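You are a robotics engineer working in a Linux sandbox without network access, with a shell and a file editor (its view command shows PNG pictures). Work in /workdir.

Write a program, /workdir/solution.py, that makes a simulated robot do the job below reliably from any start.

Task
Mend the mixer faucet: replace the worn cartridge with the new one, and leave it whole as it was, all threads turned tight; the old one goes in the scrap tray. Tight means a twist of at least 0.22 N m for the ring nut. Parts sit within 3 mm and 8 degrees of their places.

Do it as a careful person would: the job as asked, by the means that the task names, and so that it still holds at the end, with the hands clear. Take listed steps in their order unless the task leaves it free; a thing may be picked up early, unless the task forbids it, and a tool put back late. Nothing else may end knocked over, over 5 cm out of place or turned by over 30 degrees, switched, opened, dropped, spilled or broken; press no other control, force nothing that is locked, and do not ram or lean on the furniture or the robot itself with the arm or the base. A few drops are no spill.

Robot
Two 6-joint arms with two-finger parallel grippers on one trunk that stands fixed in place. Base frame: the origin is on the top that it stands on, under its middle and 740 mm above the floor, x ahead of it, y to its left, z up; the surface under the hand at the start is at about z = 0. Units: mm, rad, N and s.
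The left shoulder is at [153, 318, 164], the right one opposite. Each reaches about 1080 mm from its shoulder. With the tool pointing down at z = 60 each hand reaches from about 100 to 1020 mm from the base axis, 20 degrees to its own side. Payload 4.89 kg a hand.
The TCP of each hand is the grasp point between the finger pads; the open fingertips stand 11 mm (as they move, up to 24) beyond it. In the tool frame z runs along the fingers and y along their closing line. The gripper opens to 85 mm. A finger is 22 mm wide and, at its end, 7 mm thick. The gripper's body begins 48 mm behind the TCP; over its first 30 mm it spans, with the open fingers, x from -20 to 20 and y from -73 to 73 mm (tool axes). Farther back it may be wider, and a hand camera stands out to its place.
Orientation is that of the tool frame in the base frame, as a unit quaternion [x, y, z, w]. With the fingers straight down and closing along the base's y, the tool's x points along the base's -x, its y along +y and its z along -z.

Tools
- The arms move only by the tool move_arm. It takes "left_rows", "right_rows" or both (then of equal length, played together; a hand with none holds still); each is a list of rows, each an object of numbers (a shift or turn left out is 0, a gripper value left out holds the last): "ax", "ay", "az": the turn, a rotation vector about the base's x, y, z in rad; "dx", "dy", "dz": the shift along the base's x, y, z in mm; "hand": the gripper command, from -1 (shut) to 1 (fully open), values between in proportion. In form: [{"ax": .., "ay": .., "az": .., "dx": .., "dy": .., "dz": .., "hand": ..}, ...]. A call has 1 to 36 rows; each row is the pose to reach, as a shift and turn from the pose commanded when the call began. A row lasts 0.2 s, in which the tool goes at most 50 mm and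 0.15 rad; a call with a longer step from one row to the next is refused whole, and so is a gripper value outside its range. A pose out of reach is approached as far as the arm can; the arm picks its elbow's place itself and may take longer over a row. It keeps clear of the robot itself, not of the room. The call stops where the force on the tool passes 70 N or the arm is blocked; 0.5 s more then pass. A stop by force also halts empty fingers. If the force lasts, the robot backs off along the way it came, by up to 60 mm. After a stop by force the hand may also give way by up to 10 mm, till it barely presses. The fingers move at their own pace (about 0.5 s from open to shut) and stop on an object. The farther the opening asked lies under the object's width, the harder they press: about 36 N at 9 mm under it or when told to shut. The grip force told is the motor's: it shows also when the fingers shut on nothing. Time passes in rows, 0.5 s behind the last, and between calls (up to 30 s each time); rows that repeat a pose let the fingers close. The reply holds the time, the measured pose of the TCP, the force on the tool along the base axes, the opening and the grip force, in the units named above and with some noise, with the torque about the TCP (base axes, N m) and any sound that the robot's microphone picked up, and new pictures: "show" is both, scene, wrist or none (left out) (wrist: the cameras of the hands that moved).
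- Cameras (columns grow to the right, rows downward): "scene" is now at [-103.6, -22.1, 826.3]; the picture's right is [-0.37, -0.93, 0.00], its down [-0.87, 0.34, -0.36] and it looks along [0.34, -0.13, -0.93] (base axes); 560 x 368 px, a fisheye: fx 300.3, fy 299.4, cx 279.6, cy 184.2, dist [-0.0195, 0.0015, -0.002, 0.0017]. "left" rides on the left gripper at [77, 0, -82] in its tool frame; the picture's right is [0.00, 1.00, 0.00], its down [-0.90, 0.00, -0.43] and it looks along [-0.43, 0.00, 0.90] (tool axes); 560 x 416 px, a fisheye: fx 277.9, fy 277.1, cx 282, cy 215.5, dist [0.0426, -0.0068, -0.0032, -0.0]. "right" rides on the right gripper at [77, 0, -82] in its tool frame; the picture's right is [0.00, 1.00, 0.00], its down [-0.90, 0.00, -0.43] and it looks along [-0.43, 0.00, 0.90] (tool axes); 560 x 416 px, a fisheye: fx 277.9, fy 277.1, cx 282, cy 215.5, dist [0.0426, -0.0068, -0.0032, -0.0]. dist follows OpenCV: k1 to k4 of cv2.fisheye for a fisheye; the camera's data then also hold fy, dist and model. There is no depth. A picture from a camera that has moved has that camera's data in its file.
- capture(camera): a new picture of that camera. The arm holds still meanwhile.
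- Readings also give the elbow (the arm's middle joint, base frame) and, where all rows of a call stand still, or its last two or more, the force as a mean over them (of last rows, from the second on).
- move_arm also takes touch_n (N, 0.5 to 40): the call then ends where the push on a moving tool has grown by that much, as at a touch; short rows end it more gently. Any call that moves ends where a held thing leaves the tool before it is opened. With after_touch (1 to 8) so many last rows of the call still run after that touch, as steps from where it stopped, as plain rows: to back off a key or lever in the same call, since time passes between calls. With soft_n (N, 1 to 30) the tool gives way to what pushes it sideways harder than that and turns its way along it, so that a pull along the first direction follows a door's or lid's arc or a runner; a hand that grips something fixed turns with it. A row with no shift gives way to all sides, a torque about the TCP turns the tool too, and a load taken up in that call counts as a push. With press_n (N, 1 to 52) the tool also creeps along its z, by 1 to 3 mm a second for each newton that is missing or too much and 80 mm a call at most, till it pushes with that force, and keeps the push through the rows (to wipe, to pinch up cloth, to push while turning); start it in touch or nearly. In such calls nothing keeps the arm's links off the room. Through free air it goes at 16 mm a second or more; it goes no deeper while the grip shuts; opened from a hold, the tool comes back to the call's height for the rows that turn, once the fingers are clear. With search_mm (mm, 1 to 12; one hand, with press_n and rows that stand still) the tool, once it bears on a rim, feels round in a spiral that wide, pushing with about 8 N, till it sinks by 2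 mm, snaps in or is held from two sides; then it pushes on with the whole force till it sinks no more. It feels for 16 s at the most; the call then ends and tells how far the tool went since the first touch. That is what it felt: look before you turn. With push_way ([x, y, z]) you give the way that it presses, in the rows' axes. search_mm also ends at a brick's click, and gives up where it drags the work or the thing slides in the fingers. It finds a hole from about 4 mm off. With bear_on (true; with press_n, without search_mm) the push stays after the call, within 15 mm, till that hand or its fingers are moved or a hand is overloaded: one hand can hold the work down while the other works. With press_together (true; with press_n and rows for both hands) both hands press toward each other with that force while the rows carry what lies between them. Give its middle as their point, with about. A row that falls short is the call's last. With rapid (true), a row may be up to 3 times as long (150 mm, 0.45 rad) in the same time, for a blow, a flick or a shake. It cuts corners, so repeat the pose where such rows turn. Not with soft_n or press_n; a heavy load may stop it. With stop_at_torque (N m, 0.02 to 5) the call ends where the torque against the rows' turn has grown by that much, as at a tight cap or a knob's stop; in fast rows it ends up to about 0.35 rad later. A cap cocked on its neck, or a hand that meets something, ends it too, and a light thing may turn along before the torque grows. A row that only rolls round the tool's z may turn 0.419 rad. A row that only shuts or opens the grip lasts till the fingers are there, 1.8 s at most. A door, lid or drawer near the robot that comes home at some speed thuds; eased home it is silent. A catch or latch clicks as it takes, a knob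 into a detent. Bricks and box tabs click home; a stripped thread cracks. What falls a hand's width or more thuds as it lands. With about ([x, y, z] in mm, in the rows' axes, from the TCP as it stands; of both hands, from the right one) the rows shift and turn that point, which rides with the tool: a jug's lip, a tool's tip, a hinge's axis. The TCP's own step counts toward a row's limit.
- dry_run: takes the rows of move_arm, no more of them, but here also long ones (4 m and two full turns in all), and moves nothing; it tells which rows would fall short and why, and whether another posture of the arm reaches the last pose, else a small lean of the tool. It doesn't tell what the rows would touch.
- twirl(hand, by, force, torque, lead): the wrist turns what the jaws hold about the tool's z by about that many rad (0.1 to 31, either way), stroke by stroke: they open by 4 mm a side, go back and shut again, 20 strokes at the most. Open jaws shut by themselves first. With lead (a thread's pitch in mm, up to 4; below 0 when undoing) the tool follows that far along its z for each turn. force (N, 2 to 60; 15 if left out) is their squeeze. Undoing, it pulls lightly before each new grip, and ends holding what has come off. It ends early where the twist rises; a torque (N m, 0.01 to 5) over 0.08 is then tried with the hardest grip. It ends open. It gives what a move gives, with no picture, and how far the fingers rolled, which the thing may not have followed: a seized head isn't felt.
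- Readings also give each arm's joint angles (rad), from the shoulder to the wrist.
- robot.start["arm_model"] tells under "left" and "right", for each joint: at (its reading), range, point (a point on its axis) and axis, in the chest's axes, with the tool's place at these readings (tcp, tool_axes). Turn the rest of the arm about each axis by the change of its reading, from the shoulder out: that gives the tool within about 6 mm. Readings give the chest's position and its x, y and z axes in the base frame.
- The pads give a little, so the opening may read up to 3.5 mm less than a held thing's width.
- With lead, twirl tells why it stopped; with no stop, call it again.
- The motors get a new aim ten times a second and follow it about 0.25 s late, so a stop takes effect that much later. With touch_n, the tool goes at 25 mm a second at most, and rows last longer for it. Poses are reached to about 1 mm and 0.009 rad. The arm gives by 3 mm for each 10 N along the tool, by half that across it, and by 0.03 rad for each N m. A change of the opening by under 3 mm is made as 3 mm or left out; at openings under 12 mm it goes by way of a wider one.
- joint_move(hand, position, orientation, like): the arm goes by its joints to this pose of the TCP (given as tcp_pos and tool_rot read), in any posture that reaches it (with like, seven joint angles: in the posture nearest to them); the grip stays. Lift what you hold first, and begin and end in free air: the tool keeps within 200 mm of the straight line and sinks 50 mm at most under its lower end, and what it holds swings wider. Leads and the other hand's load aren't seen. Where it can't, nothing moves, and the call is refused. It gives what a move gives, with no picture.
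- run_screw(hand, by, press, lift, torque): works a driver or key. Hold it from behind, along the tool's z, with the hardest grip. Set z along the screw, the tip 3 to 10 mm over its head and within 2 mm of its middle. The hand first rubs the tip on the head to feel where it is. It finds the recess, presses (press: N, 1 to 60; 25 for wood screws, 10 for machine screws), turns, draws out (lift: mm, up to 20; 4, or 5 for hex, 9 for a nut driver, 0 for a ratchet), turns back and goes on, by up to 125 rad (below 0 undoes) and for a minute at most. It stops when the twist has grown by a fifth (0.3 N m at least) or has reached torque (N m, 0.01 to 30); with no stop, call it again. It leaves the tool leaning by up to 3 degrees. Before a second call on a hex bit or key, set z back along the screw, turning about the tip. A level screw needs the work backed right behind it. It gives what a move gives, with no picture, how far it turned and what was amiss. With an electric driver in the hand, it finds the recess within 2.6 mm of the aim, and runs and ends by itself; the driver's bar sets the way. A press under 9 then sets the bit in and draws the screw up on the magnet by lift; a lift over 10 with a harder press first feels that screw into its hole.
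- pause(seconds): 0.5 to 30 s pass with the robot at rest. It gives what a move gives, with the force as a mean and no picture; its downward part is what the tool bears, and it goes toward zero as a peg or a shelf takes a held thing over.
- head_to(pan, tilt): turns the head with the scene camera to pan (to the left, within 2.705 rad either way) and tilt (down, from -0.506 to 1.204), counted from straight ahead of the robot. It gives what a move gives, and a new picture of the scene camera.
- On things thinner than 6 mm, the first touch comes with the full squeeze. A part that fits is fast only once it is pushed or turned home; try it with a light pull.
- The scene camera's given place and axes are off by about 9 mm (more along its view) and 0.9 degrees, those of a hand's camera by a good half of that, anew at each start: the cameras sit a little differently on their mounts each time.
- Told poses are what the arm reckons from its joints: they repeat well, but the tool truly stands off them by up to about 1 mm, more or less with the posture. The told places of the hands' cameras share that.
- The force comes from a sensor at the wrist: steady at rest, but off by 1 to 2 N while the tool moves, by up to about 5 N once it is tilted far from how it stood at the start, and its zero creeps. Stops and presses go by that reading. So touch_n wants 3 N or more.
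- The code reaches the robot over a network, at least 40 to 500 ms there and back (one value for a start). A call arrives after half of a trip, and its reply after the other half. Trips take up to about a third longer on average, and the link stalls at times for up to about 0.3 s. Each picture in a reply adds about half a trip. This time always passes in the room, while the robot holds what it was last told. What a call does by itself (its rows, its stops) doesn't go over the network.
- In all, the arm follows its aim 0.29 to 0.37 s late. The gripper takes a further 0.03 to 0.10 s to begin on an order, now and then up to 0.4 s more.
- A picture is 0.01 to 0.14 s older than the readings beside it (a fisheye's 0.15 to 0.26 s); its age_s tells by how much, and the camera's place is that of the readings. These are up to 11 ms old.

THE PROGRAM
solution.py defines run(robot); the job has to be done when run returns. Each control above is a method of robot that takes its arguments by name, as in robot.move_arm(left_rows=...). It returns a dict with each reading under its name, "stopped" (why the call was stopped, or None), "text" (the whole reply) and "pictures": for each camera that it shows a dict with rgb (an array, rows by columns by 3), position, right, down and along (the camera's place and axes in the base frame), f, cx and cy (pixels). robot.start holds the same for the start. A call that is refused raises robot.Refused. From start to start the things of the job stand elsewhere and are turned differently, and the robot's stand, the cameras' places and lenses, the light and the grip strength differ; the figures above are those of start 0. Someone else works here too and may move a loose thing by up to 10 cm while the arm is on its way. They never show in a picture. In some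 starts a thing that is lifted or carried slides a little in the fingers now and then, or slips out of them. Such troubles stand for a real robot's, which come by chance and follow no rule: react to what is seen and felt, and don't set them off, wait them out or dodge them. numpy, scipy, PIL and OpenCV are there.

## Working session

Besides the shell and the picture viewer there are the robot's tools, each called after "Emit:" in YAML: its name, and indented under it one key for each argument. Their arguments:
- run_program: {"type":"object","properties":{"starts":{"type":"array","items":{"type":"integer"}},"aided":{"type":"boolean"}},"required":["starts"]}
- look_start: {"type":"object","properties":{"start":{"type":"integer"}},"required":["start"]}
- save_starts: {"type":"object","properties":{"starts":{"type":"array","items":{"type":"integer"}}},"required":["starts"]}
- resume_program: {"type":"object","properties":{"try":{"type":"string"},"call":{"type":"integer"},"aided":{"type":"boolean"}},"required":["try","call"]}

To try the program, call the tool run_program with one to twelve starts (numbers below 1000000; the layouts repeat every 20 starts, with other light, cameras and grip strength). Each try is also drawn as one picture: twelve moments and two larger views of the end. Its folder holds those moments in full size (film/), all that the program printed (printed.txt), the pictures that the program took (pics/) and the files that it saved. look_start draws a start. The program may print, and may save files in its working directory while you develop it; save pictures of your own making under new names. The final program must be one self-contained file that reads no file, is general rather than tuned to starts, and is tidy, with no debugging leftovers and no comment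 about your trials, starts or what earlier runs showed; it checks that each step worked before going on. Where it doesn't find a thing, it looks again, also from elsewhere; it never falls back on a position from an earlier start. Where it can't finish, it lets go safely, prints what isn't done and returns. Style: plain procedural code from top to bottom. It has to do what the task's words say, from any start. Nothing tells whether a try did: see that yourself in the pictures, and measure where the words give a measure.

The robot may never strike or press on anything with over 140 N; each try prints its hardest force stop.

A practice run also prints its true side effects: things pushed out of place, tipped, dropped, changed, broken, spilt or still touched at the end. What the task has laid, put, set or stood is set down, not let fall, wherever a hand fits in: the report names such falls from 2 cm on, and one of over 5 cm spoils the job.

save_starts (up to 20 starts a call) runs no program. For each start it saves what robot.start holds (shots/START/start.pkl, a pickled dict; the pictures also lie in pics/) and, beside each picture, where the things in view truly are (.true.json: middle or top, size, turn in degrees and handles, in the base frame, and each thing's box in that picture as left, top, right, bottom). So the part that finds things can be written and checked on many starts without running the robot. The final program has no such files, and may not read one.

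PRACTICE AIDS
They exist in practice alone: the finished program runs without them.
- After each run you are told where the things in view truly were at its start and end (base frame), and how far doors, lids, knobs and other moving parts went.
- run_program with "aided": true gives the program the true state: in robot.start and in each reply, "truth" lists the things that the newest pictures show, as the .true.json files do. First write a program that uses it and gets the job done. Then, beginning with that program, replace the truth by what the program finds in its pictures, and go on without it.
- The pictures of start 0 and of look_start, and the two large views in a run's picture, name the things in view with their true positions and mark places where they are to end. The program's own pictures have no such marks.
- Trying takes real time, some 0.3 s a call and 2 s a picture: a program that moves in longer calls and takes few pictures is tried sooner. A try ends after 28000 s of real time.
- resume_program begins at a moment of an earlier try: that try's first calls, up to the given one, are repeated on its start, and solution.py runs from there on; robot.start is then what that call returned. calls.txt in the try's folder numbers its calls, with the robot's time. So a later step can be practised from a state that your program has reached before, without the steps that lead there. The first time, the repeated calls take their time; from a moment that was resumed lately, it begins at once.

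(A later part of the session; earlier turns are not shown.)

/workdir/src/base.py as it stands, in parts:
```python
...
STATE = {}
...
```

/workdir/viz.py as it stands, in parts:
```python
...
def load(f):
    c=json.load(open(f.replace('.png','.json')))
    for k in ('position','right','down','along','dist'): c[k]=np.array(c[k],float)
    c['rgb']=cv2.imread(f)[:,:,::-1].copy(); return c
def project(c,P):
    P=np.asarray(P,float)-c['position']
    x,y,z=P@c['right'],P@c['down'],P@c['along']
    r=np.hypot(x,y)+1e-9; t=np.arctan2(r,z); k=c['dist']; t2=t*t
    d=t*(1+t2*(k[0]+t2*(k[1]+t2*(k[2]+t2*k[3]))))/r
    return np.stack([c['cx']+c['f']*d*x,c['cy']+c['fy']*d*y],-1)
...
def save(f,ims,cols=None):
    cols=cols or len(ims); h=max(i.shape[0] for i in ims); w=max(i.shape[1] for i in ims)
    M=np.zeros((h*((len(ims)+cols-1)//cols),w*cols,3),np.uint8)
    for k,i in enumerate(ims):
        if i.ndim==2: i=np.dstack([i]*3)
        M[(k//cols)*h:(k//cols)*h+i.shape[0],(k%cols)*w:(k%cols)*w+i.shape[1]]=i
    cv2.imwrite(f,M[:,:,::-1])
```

View /workdir/tmp/a.png

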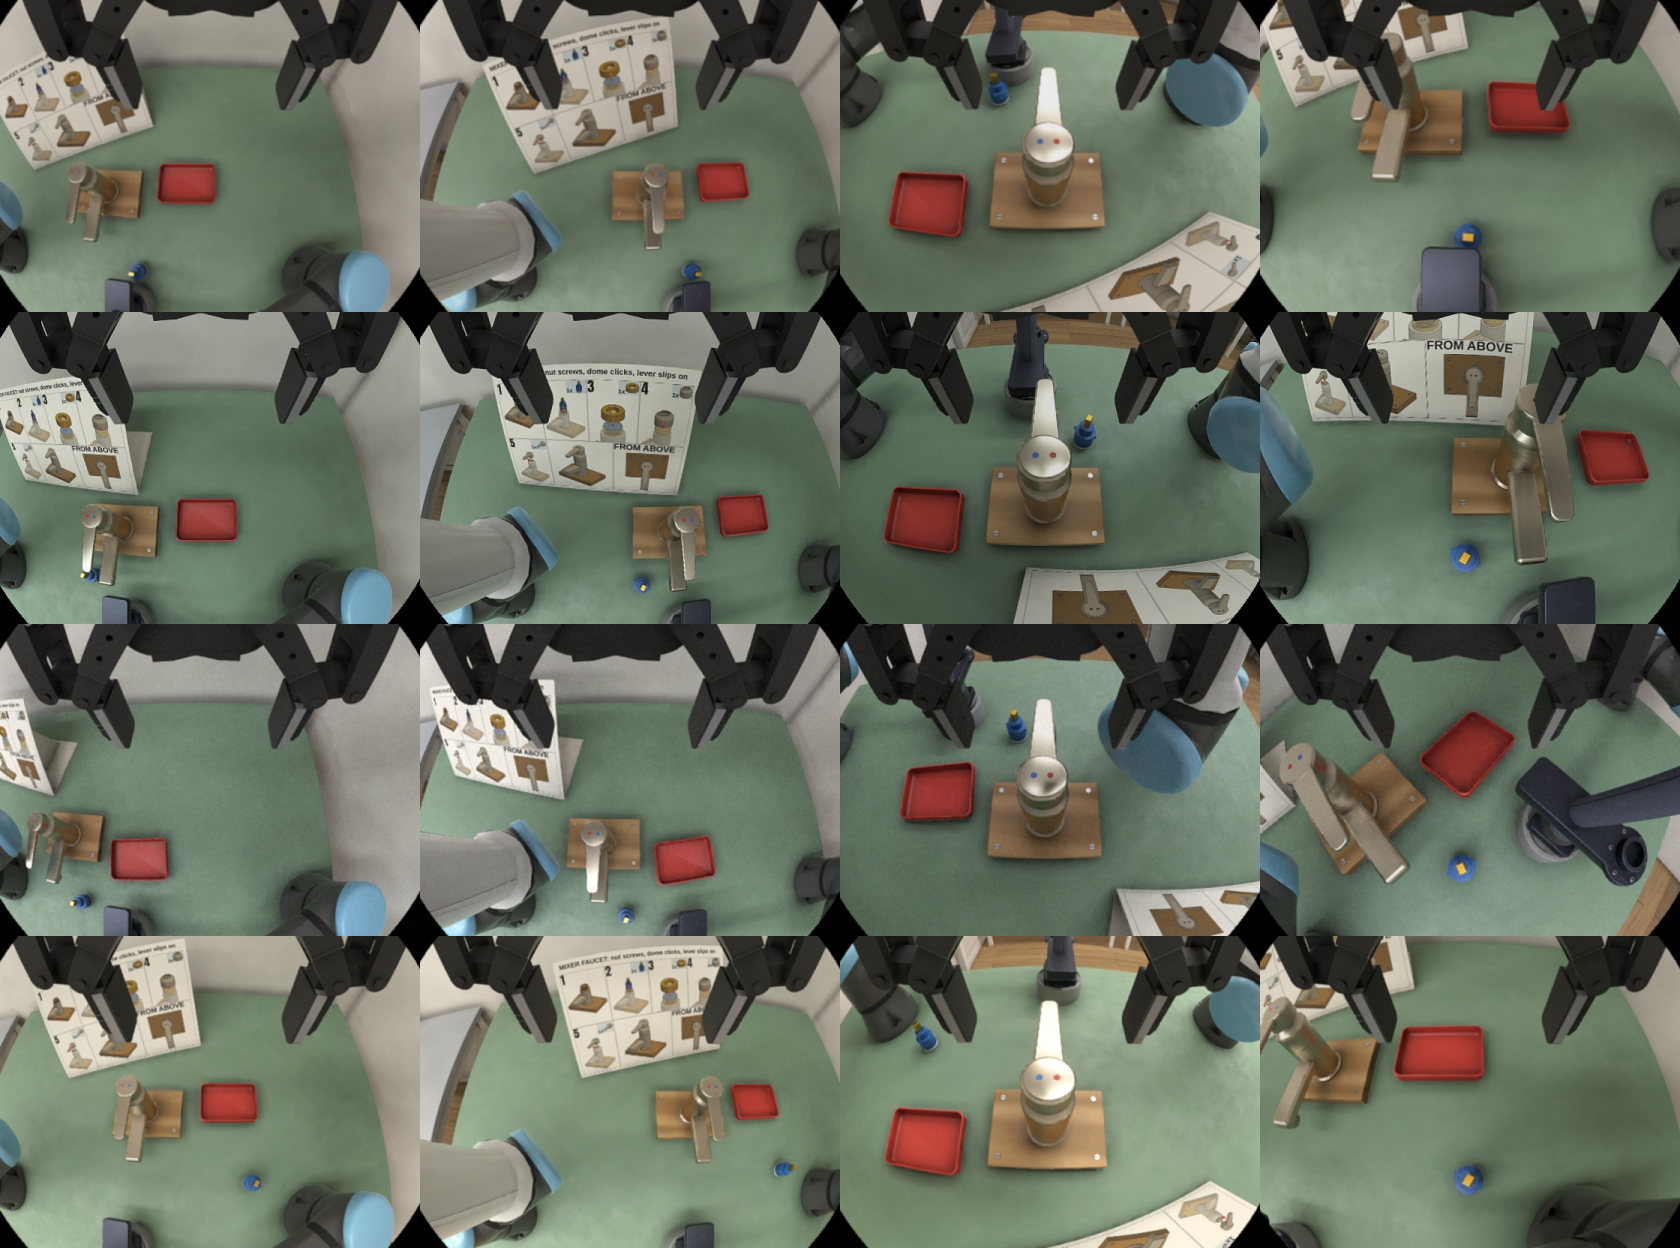

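```bash
cd /workdir; cat >> viz.py <<'EOF'
import glob
def truth0(s):
    T={}
    for c in ('scene','left','right'):
        for o in json.load(open(f'shots/{s%20}/pics/000_{c}.true.json'))['things']: T.setdefault(o['name'],o)
    return T
def pics(run): return [load(f) for f in sorted(glob.glob(f'runs/{run}/pics/*_right.png'))[1:]]
STARTS=[0,2,3,5,7,9,10,13,15,17,18,19]
EOF
python3 - <<'EOF'
from viz import *
def samp(c,P,r=1):
    u,v=np.round(project(c,P)).astype(int); p=c['rgb'][v-r:v+r+1,u-r:u+r+1].reshape(-1,3).mean(0)+4
    return '%5.2f %5.2f %3d|'%(np.log(p[0]/p[1]),np.log(p[2]/p[1]),p.mean())
print('   table | wood | tray | blue | brass | wall')
for s in STARTS:
    T=truth0(s); p=pics(f'013_start{s}'); X,Y,_=T['faucet dome']['centre']; C=np.array(T['new cartridge']['centre'])
    c=p[5]; im=cv2.GaussianBlur(c['rgb'],(0,0),1).astype(float)+4; u,v=np.round(project(c,C+[0,0,15])).astype(int); w=im[v-20:v+20,u-20:u+20].reshape(-1,3)
    a,b=np.log(w[:,0]/w[:,1]),np.log(w[:,2]/w[:,1]); m=b>0.2; k=(b<-0.35)&(a>0)
    print(s,samp(p[0],[520,-330,0]),samp(p[2],[X,Y-65,18]),samp(p[0],T['scrap']['top']),'%5.2f %5.2f %d|'%(np.median(a[m]),np.median(b[m]),w[m].mean()),'%5.2f %5.2f %d|'%(np.median(a[k]),np.median(b[k]),w[k].mean()),samp(p[0],[300,-800,0]))
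EOF
```

```text
   table | wood | tray | blue | brass | wall
0 -0.21 -0.20  96|  0.22 -0.42  82|  0.93 -0.13  82| -0.41  0.39 89|  0.17 -0.80 136| -0.02 -0.08 130|
2 -0.15 -0.20 104|  0.28 -0.38  87|  0.98 -0.11  92| -0.36  0.41 72|  0.22 -0.79 131|  0.04 -0.06 149|
3 -0.17 -0.18 115|  0.26 -0.38  91|  0.94 -0.11  93| -0.30  0.37 96|  0.16 -0.76 158|  0.02 -0.06 154|
5 -0.15 -0.16 137|  0.27 -0.36 104|  1.01 -0.11 110| -0.35  0.42 110|  0.22 -0.82 153|  0.04 -0.05 171|
7 -0.10 -0.23 109|  0.32 -0.41  96|  1.00 -0.13  99| -0.25  0.36 85|  0.23 -0.77 156|  0.08 -0.08 156|
9 -0.15 -0.20 116|  0.28 -0.40  90|  1.04 -0.15  97| -0.29  0.36 94|  0.22 -0.79 147|  0.03 -0.09 144|
10 -0.16 -0.17  95|  0.26 -0.35  86|  0.96 -0.06  80| -0.33  0.42 87|  0.22 -0.79 124|  0.02 -0.04 139|
13 -0.20 -0.20 102|  0.23 -0.39  89|  0.77 -0.07 106| -0.37  0.39 92|  0.18 -0.81 139|  0.00 -0.06 141|
15 -0.19 -0.17 106|  0.24 -0.36  90|  0.89 -0.09  88| -0.37  0.40 91|  0.19 -0.82 138| -0.00 -0.05 133|
17 -0.17 -0.17 111|  0.24 -0.36  96|  0.70 -0.02 123| -0.34  0.40 107|  0.18 -0.75 160|  0.02 -0.03 165|
18 -0.16 -0.22 125|  0.28 -0.42 103|  1.00 -0.16 103| -0.32  0.35 96|  0.21 -0.82 141|  0.05 -0.10 150|
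19 -0.24 -0.14 117|  0.19 -0.32 101|  0.83 -0.02 107| -0.40  0.43 92|  0.15 -0.76 148| -0.04 -0.01 159|
```

```bash
cd /workdir; cat > src/vis.py <<'EOF'


# ---------------------------------------------------------------- pictures

def make_view(picture):
    """A picture with its camera's pose, and its colours as log ratios of red and blue to green."""
    rgb = cv2.GaussianBlur(np.asarray(picture["rgb"], np.float32), (0, 0), 0.6) + 4
    colour = np.dstack([np.log(rgb[..., 0] / rgb[..., 1]), np.log(rgb[..., 2] / rgb[..., 1]), np.log(rgb.mean(2))])
    axes = np.array([picture["right"], picture["down"], picture["along"]], float).T
    return {"colour": colour, "axes": Rotation.from_matrix(axes), "place": np.array(picture["position"], float),
            "focal": np.array([picture["f"], picture["fy"]]), "centre": np.array([picture["cx"], picture["cy"]]),
            "dist": np.array(picture["dist"], float)}


def camera_pose(view, mount=None):
    mount = STATE["mount"] if mount is None else mount
    return view["place"] + view["axes"].apply(mount[:3]), view["axes"] * Rotation.from_rotvec(mount[3:])


def project(view, points, mount=None):
    place, axes = camera_pose(view, mount)
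    local = (np.asarray(points, float) - place) @ axes.as_matrix()
    radius = np.hypot(local[..., 0], local[..., 1]) + 1e-9
    angle = np.arctan2(radius, local[..., 2])
    bent = angle * np.polyval([*view["dist"][::-1], 1.0], np.minimum(angle, 1.3) ** 2)
    return view["centre"] + view["focal"] * local[..., :2] * (bent / radius)[..., None]


def sample(view, points):
    """Red, blue and brightness at these points, each counted from the table's; zero where the picture ends."""
    pixels = project(view, points).astype(np.float32)
    flat = pixels if pixels.ndim == 3 else pixels.reshape(1, -1, 2)
    values = cv2.remap(view["colour"], flat[..., 0], flat[..., 1], cv2.INTER_LINEAR, borderMode=cv2.BORDER_REPLICATE)
    height, width = view["colour"].shape[:2]
    inside = (pixels > 0).all(-1) & (pixels[..., 0] < width - 1) & (pixels[..., 1] < height - 1)
    values = values.reshape(pixels.shape[:-1] + (3,)) - STATE["table_colour"]
    values[~inside] = (0.0, 0.0, -3.0)
    return values


def grid(centre, half, cell, z):
    steps = np.arange(-half, half + cell / 2, cell)
    x, y = np.meshgrid(centre[0] + steps, centre[1] + steps, indexing="ij")
    return np.dstack([x, y, np.full_like(x, z)])


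def turned(points, yaw):
    return np.asarray(points, float) @ Rotation.from_euler("z", yaw).as_matrix().T


def ramp(values, low, high):
    return np.clip((values - low) / (high - low), 0, 1).astype(np.float32)


def likeness(colour, kind):
    """How much each sample looks like a material, from 0 to 1."""
    red, blue, light = colour[..., 0], colour[..., 1], colour[..., 2]
    lit = ramp(light, -1.35, -1.05)
    if kind == "table":
        return lit * ramp(np.hypot(red, blue), 0.16, 0.10) * ramp(light, 0.75, 0.6)
    if kind == "wood":
        return lit * ramp(red - blue, 0.35, 0.5) * ramp(red, 0.8, 0.65) * ramp(blue, -0.6, -0.45)
    if kind == "tray":
        return lit * ramp(red, 0.5, 0.7) * ramp(blue, -0.3, -0.15)
    if kind == "blue":
        return lit * ramp(blue - red, 0.25, 0.5) * ramp(blue, 0.2, 0.35)
    return lit * ramp(blue, -0.2, -0.4) * ramp(red - blue, 0.35, 0.6)


def table_colour(views):
    """The commonest colour on the top in front of the robot."""
    STATE["table_colour"] = np.zeros(3, np.float32)
    values = np.concatenate([sample(view, grid((320, -100), 240, 6, 0)).reshape(-1, 3) for view in views])
    values = values[values[:, 2] > 3.5]
    counts, red, blue = np.histogram2d(values[:, 0], values[:, 1], 100, [[-1, 1], [-1, 1]])
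    i, j = np.unravel_index(ndimage.gaussian_filter(counts, 1).argmax(), counts.shape)
    return np.median(values[np.hypot(values[:, 0] - red[i], values[:, 1] - blue[j]) < 0.08], axis=0)


def best_rectangle(inside, outside, points, size):
    """Score, centre and yaw of the rectangle that `inside` fills and `outside` borders; its short side is along yaw."""
    cell = points[1, 0, 0] - points[0, 0, 0]
    patch = grid((0, 0), cell * math.ceil((math.hypot(*size) / 2 + 25) / cell), cell, 0)
    best = (-1.0, None, None)
    for yaw in np.radians(np.arange(-90, 90, 3)):
        edge = (np.abs(turned(patch, -yaw)[..., :2]) - np.array(size) / 2).max(-1)
        fill, border = ramp(edge, cell / 2, -cell / 2), ((edge > 0) & (edge < 14)).astype(np.float32)
        score = (cv2.filter2D(inside, -1, fill / fill.sum() - 0.5 * border / border.sum())
                 * cv2.filter2D(outside, -1, border / border.sum()))
        index = np.unravel_index(score.argmax(), score.shape)
        if score[index] > best[0]:
            best = (float(score[index]), points[index][:2], yaw)
    return best


def spots(values, points, radius, count=1):
    """The strongest round spots of this radius in a map, as (contrast, place)."""
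    cell = points[1, 0, 0] - points[0, 0, 0]
    core = cv2.GaussianBlur(values, (0, 0), 0.45 * radius / cell)
    reach = round(1.75 * radius / cell)
    ring = np.zeros((2 * reach + 1,) * 2, np.uint8)
    cv2.circle(ring, (reach, reach), reach, 1)
    contrast = core - cv2.dilate(cv2.GaussianBlur(values, (0, 0), 0.25 * radius / cell), ring)
    found = []
    for _ in range(count):
        index = np.unravel_index(contrast.argmax(), contrast.shape)
        strength, place = float(contrast[index]), points[index]
        for _ in range(3):
            distance = np.linalg.norm(points - place, axis=-1)
            rim = np.median(values[(distance > 1.4 * radius) & (distance < 2 * radius)])
            weight = ramp(values, rim + 0.3 * max(strength, 0.01), rim + 0.7 * max(strength, 0.01))
            weight = weight * (distance < 1.4 * radius) + 1e-9 * (distance < cell)
            place = (points * weight[..., None]).sum((0, 1)) / weight.sum()
        contrast[np.linalg.norm(points - points[index], axis=-1) < 2 * radius] = -9
        found.append((strength, place))
    return found


def find_dots(view, centre, z, reach):
    """The red and the blue dot on the lever's head, or None."""
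    points = grid(centre, reach + 16, 0.5, z)
    colour = sample(view, points)
    warmth = np.ascontiguousarray(colour[..., 0] - colour[..., 1])
    pairs = [(min(a, b), red, blue) for a, red in spots(np.ascontiguousarray(colour[..., 0]), points, 3.0, 3)
             for b, blue in spots(-warmth, points, 3.0, 3)
             if min(a, b) > 0.12 and abs(np.linalg.norm(red - blue) - DOT_GAP) < 2.5]
    return max(pairs, key=lambda pair: pair[0])[1:] if pairs else None


def find_board(views):
    points = grid((330, 0), 480, 4, BOARD_TOP)
    colours = [sample(view, points) for view in views]
    wood = np.max([likeness(colour, "wood") for colour in colours], axis=0)
    table = np.max([likeness(colour, "table") for colour in colours], axis=0)
    score, centre, yaw = best_rectangle(wood * (1 - table), table, points, BOARD_SIZE)
    return (centre, yaw, score) if score > 0.3 else None


def board_marks(view, centre, yaw):
    """Pixels of the board's screws (0 to 3) and of the lever's dots (4, 5), as far as they show."""
    marks = {}
    for k, screw in enumerate(turned(SCREWS, yaw)):
        points = grid(centre + screw[:2], 22, 0.5, screw[2])
        colour = sample(view, points)
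        strength, place = spots(np.ascontiguousarray(colour[..., 1] - colour[..., 0]), points, 4.5)[0]
        if strength > 0.15:
            marks[k] = project(view, place)
    dots = find_dots(view, centre, LEVER_TOP, 25)
    if dots is not None:
        marks[4], marks[5] = project(view, dots[0]), project(view, dots[1])
    return marks
EOF
cat > src/const.py <<'EOF'
BOARD_SIZE = (120.0, 170.0)
BOARD_TOP = 18.0
SCREWS = np.array([[46.0, 71.0, 19.0], [46.0, -71.0, 19.0], [-46.0, -71.0, 19.0], [-46.0, 71.0, 19.0]])
DOT_GAP = 15.0
LEVER_TOP = 166.0
EOF
cat > t1.py <<'EOF'
exec(open('src/base.py').read()+open('src/const.py').read()+open('src/vis.py').read())
import viz,time
D=[]
for s in viz.STARTS:
    T=viz.truth0(s); V=[make_view(p) for p in viz.pics(f'013_start{s}')]
    STATE['mount']=np.zeros(6); STATE['table_colour']=table_colour(V[:2])
    t=time.time(); c,yaw,sc=find_board(V[:2]); t=time.time()-t
    F=np.array(T['faucet dome']['centre'][:2])
    M=[board_marks(v,c,yaw) for v in V[2:5]]
    def res(p):
        P=np.array([[p[9],p[10],p[11]],[p[9],-p[10],p[11]],[-p[9],-p[10],p[11]],[-p[9],p[10],p[11]],[p[12],p[13]+p[14]/2,166],[p[12],p[13]-p[14]/2,166]])
        P=turned(P,p[8])+[p[6],p[7],0]
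        return np.concatenate([project(v,P[k],p[:6])-u for v,m in zip(V[2:5],M) for k,u in m.items()])
    r=least_squares(res,np.r_[np.zeros(6),c,yaw,46,71,19,0,0,15],loss='soft_l1',f_scale=0.5,x_scale='jac')
    p=r.x
    print(s,np.round(c-F),round(math.degrees(yaw)),'%.2f %.1fs'%(sc,t),[len(m) for m in M],'rms %.2f'%np.sqrt((r.fun**2).mean()),np.round(p[:3],1),np.round(np.degrees(p[3:6]),2),'F',np.round(p[6:8]-F,2),round(math.degrees(p[8]),2),np.round(p[9:],2))
EOF
python3 t1.py
```

```text
0 [ 0. -4.] 0 0.74 0.3s [6, 6, 6] rms 0.06 [ 3.5 -5.   7. ] [ 0.08  0.03 -0.09] F [-0.21 -0.81] 0.12 [ 4.474e+01  6.963e+01  1.693e+01 -5.700e-01 -3.000e-02  1.395e+01]
2 [4. 4.] 0 0.87 0.3s [6, 6, 6] rms 0.06 [ 1.2 -4.3 -3.7] [ 0.15 -0.31 -0.28] F [0.05 0.15] 0.25 [ 4.526e+01  7.038e+01  1.550e+01 -1.060e+00 -6.000e-02  1.413e+01]
3 [-8.  0.] 0 0.85 0.3s [6, 6, 6] rms 0.08 [-5.  -1.6 -1.3] [-0.3   0.2   0.54] F [-0.61 -0.55] -0.45 [ 4.475e+01  6.961e+01  1.662e+01 -6.300e-01 -2.000e-02  1.393e+01]
5 [-4.  2.] 0 0.91 0.3s [6, 6, 6] rms 0.07 [-2.1 -2.8 -1.4] [-0.24 -0.33  0.17] F [-0.87 -1.8 ] -0.51 [45.01 70.05 15.72 -0.5   0.22 14.05]
7 [0. 0.] 0 0.76 0.3s [6, 6, 6] rms 0.11 [-2.8  1.3  5.4] [ 0.18  0.13 -0.1 ] F [ 0.42 -0.12] -0.15 [45.21 70.35 15.38 -0.72 -0.21 14.09]
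9 [0. 0.] 0 0.82 0.3s [6, 6, 6] rms 0.09 [-1.9 -1.2  1. ] [0.34 0.24 0.71] F [-1.48  1.16] -0.19 [45.04 70.16 15.47 -0.58 -0.54 13.99]
10 [-6. -4.] 0 0.74 0.3s [6, 6, 6] rms 0.08 [ 1.3 -3.8 -0.8] [-0.5  -0.16  0.22] F [ 0.18 -0.68] -0.16 [45.18 70.34 15.15 -0.7  -0.28 14.11]
13 [-6.  2.] 0 0.86 0.3s [6, 6, 6] rms 0.08 [-2.4 -3.   6.5] [-0.63 -0.12 -0.14] F [-1.17  0.81] 0.1 [44.64 69.36 17.65 -0.61 -0.25 13.94]
15 [-4. -2.] 0 0.74 0.3s [6, 6, 6] rms 0.08 [-0.1 -0.3  9. ] [-0.11 -0.13 -0.25] F [ 0.1 -0. ] -0.56 [ 4.490e+01  6.976e+01  1.662e+01 -4.700e-01  2.000e-02  1.400e+01]
17 [-2.  4.] 0 0.82 0.3s [6, 6, 6] rms 0.06 [-4.3  4.2 -2. ] [-0.09 -0.22 -0.21] F [ 1.31 -0.08] 0.06 [44.54 69.3  17.55 -0.86 -0.27 13.87]
18 [-2. -4.] 0 0.79 0.3s [6, 6, 6] rms 0.06 [ 0.  -4.   8.2] [-0.27  0.19 -0.32] F [-0.13 -1.02] -0.09 [45.   70.06 15.98 -0.71  0.09 14.06]
19 [-4. -4.] 0 0.85 0.3s [6, 6, 6] rms 0.07 [1.7 0.3 8.7] [-0.02  0.08 -0.26] F [-0.66  0.08] -0.61 [44.74 69.72 16.6  -0.63 -0.38 14.  ]
```

```bash
cd /workdir; cat > src/const.py <<'EOF'
BOARD_SIZE = (120.0, 170.0)
BOARD_TOP = 15.0
SCREWS = np.array([[45.0, 70.0, 16.0], [45.0, -70.0, 16.0], [-45.0, -70.0, 16.0], [-45.0, 70.0, 16.0]])
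DOT_GAP = 14.0
LEVER_TOP = 166.0
TRAY_SIZE = (100.0, 140.0)
EOF
cat >> src/vis.py <<'EOF'


def fit_faucet(views, marks, centre, yaw):
    """The camera's error on its mount and the faucet's x, y and yaw, from its marks seen from several sides."""
    def misfit(values):
        dots = [[values[9], values[10] + side * DOT_GAP / 2, LEVER_TOP + values[11]] for side in (1, -1)]
        points = turned([*SCREWS, *dots], values[8]) + [values[6], values[7], 0]
        errors = [project(view, points[k], values[:6]) - pixel
                  for view, seen in zip(views, marks) for k, pixel in seen.items()]
        return np.concatenate([*errors, values[:3] / 30, values[3:6] / 0.04, values[9:] / 6])
    fit = least_squares(misfit, [0] * 6 + [*centre, yaw, 0, 0, 0], loss="soft_l1", f_scale=0.5, x_scale="jac")
    return fit.x[:6], fit.x[6:9], float(np.median(np.abs(fit.fun[:-9])))


def find_tray(views):
    points = grid((330, -50), 450, 3, 14)
    colours = [sample(view, points) for view in views]
    red = np.max([likeness(colour, "tray") for colour in colours], axis=0)
    score, centre, yaw = best_rectangle(red, 1 - red, points, TRAY_SIZE)
    return np.array([*centre, yaw]) if score > 0.45 else None
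EOF
cat > t1.py <<'EOF'
exec(open('src/base.py').read()+open('src/const.py').read()+open('src/vis.py').read())
import viz,time,pickle
np.set_printoptions(suppress=True,linewidth=200)
CAL={};ims=[]
for s in viz.STARTS:
    T=viz.truth0(s); P=viz.pics(f'013_start{s}'); V=[make_view(p) for p in P]
    STATE['mount']=np.zeros(6); STATE['table_colour']=table_colour(V[:2])
    c,yaw,sc=find_board(V[:2])
    F=np.array(T['faucet dome']['centre'][:2])
    M=[board_marks(v,c,yaw) for v in V[2:5]]
    mount,f,e=fit_faucet(V[2:5],M,c,yaw)
    STATE['mount']=mount
    M2=[board_marks(v,f[:2],f[2]) for v in V[:5]]
    m2,f2,e2=fit_faucet(V[:5],M2,f[:2],f[2])
    STATE['mount']=m2
    t=find_tray(V[:2])
    print(s,np.round(mount[:3],1),np.round(np.degrees(mount[3:]),2),np.round(f[:2]-F,2),round(math.degrees(f[2]),2),round(e,2),'|',[len(m) for m in M2],np.round(m2[:3],1),np.round(f2[:2]-F,2),round(math.degrees(f2[2]),2),round(e2,2),'tray',np.round(t[:2]-T['scrap']['top'][:2]),round((math.degrees(t[2])-T['scrap']['yaw'])%180-90))
    CAL[s]=(m2,STATE['table_colour'])
    if s in (0,2,7,13,17,19):
        C=T['new cartridge']['centre']
        col=sample(V[5],grid(C,30,0.25,72)[::-1,::-1])
        ims.append(np.uint8(255*np.dstack([likeness(col,'brass'),likeness(col,'table')*.5,likeness(col,'blue')])))
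pickle.dump(CAL,open('tmp/cal13.pkl','wb'))
viz.save('tmp/a.png',ims,6)
EOF
python3 t1.py
```

```text
0 [ 3.5 -4.6  6.4] [ 0.17  0.03 -0.08] [-0.22 -0.88] 0.11 0.07 | [2, 6, 6, 6, 6] [ 3.8 -4.9  6.5] [-0.29 -0.84] -0.11 0.1 tray [0. 0.] 0
2 [ 1.2 -4.8 -2.6] [ 0.07 -0.31 -0.28] [0.04 0.21] 0.25 0.05 | [5, 6, 6, 6, 6] [ 1.5 -4.3 -2.7] [-0.05  0.18] -0.05 0.09 tray [0. 1.] 0
3 [-5.  -1.  -2.2] [-0.21  0.2   0.51] [-0.61 -0.61] -0.42 0.06 | [5, 6, 6, 6, 6] [-5.5 -1.6 -2.2] [-0.6  -0.62] -0.12 0.11 tray [-1. -1.] 1
5 [-2.1 -2.7 -1.5] [-0.24 -0.32  0.15] [-0.87 -1.79] -0.49 0.05 | [4, 5, 6, 6, 6] [-2.6 -3.  -1.5] [-0.83 -1.8 ] -0.19 0.1 tray [-4.  0.] 0
7 [-2.8  0.8  6.1] [ 0.11  0.13 -0.09] [ 0.42 -0.07] -0.16 0.08 | [5, 6, 6, 6, 6] [-2.8  0.9  6.3] [ 0.45 -0.03] -0.01 0.11 tray [-2.  1.] 3
9 [-1.9 -1.3  1. ] [0.3  0.25 0.68] [-1.48  1.17] -0.16 0.06 | [3, 5, 6, 6, 6] [-1.8 -1.7  1. ] [-1.41  1.22] -0.06 0.09 tray [-4.  3.] -1
10 [ 1.3 -4.  -0.3] [-0.56 -0.15  0.21] [ 0.18 -0.64] -0.14 0.07 | [2, 6, 6, 6, 6] [ 1.3 -3.7 -0.3] [ 0.2  -0.66] -0.13 0.07 tray [0. 0.] 2
13 [-2.4 -2.3  5.7] [-0.47 -0.12 -0.13] [-1.19  0.71] 0.09 0.08 | [5, 6, 6, 6, 6] [-2.  -2.7  5.6] [-1.23  0.78] 0.0 0.1 tray [-1.  3.] 0
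15 [-0.1 -0.1  8.8] [-0.05 -0.14 -0.24] [ 0.1  -0.04] -0.57 0.06 | [4, 5, 6, 6, 6] [-0.6 -0.3  8.7] [ 0.18 -0.05] -0.14 0.09 tray [-1.  1.] -1
17 [-4.2  4.3 -3.7] [-0.07 -0.26 -0.12] [ 1.31 -0.1 ] -0.04 0.05 | [2, 6, 6, 6, 6] [-4.   4.3 -3.6] [ 1.31 -0.1 ] -0.08 0.06 tray [3. 0.] 1
18 [ 0.1 -4.   8.4] [-0.27  0.19 -0.3 ] [-0.14 -1.02] -0.11 0.04 | [4, 5, 6, 6, 6] [-0.  -3.6  8.6] [-0.11 -1.04] -0.03 0.08 tray [-2.  2.] 0
19 [1.7 0.8 8.1] [ 0.05  0.08 -0.25] [-0.68  0.03] -0.62 0.07 | [5, 6, 6, 6, 6] [1.3 0.6 8.3] [-0.52  0.06] -0.07 0.14 tray [0. 1.] 0
```

View /workdir/tmp/a.png

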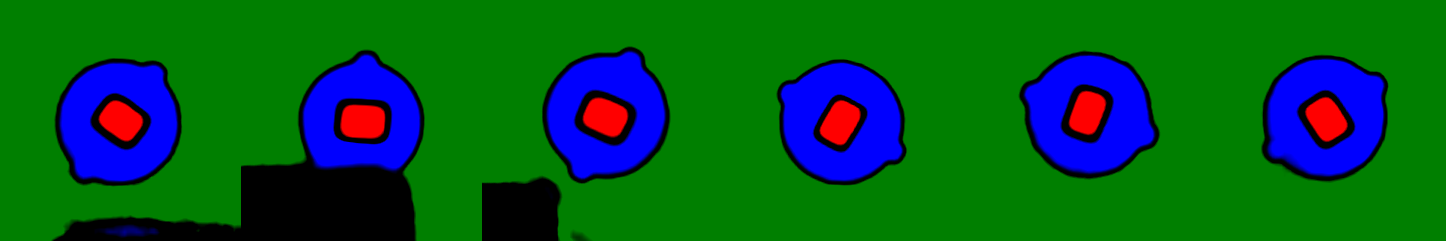

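```bash
cd /workdir
cat > t2.py <<'EOF'
exec(open('src/base.py').read()+open('src/const.py').read()+open('src/vis.py').read())
import viz
np.set_printoptions(suppress=True,linewidth=200)
fs=['002_start4/pics/017','002_start4/pics/019','005_start4/pics/146','004_start4/pics/'+sorted(viz.glob.glob('runs/004_start4/pics/*right.png'))[-1].split('/')[-1][:3]]
V=[make_view(viz.load(f'runs/{f}_right.png')) for f in fs]
STATE['mount']=np.zeros(6); STATE['table_colour']=table_colour(V)
c=np.array([370.,130]);M=[board_marks(v,c,0) for v in V]
m,f,e=fit_faucet(V,M,c,0); print(m,f,e); STATE['mount']=m
def top(fn,c,z,half=36,cell=0.2):
    p=viz.load(f'runs/{fn}_right.png'); v=make_view(p); u=project(v,grid(c,half,cell,z)[::-1,::-1]).astype(np.float32)
    print(fn,camera_pose(v)[0].round())
    im=cv2.remap(p['rgb'],u[...,0],u[...,1],cv2.INTER_CUBIC)
    n=im.shape[0]//2
    for r in range(-30,31,5): cv2.line(im,(int(n+r/cell),n-3),(int(n+r/cell),n+3),(255,0,0),1);cv2.line(im,(n-3,int(n+r/cell)),(n+3,int(n+r/cell)),(255,0,0),1)
    return im
viz.save('tmp/a.png',[top('003_start4/pics/054',f[:2],220-122+143-13),top('003_start4/pics/032',f[:2],143),top('003_start4/pics/062',(249,-100),38),top('003_start4/pics/062',(249,-100),26),top('003_start4/pics/066',f[:2],129.3),top('005_start4/pics/112',f[:2],127),top('005_start4/pics/112',f[:2],143),top('005_start4/pics/146',f[:2],125)],4)
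EOF
python3 t2.py
```

```text
[-0.54902798  0.07147371 10.16609514 -0.00137443  0.00005919 -0.00017527] [369.31866036 130.12785523  -0.00188705] 0.06890341217037133
003_start4/pics/054 [298. 130. 291.]
003_start4/pics/032 [297. 131. 291.]
003_start4/pics/062 [177. -99. 172.]
003_start4/pics/062 [177. -99. 172.]
003_start4/pics/066 [298. 131. 272.]
005_start4/pics/112 [297. 130. 272.]
005_start4/pics/112 [297. 130. 272.]
005_start4/pics/146 [370. 119. 242.]
```

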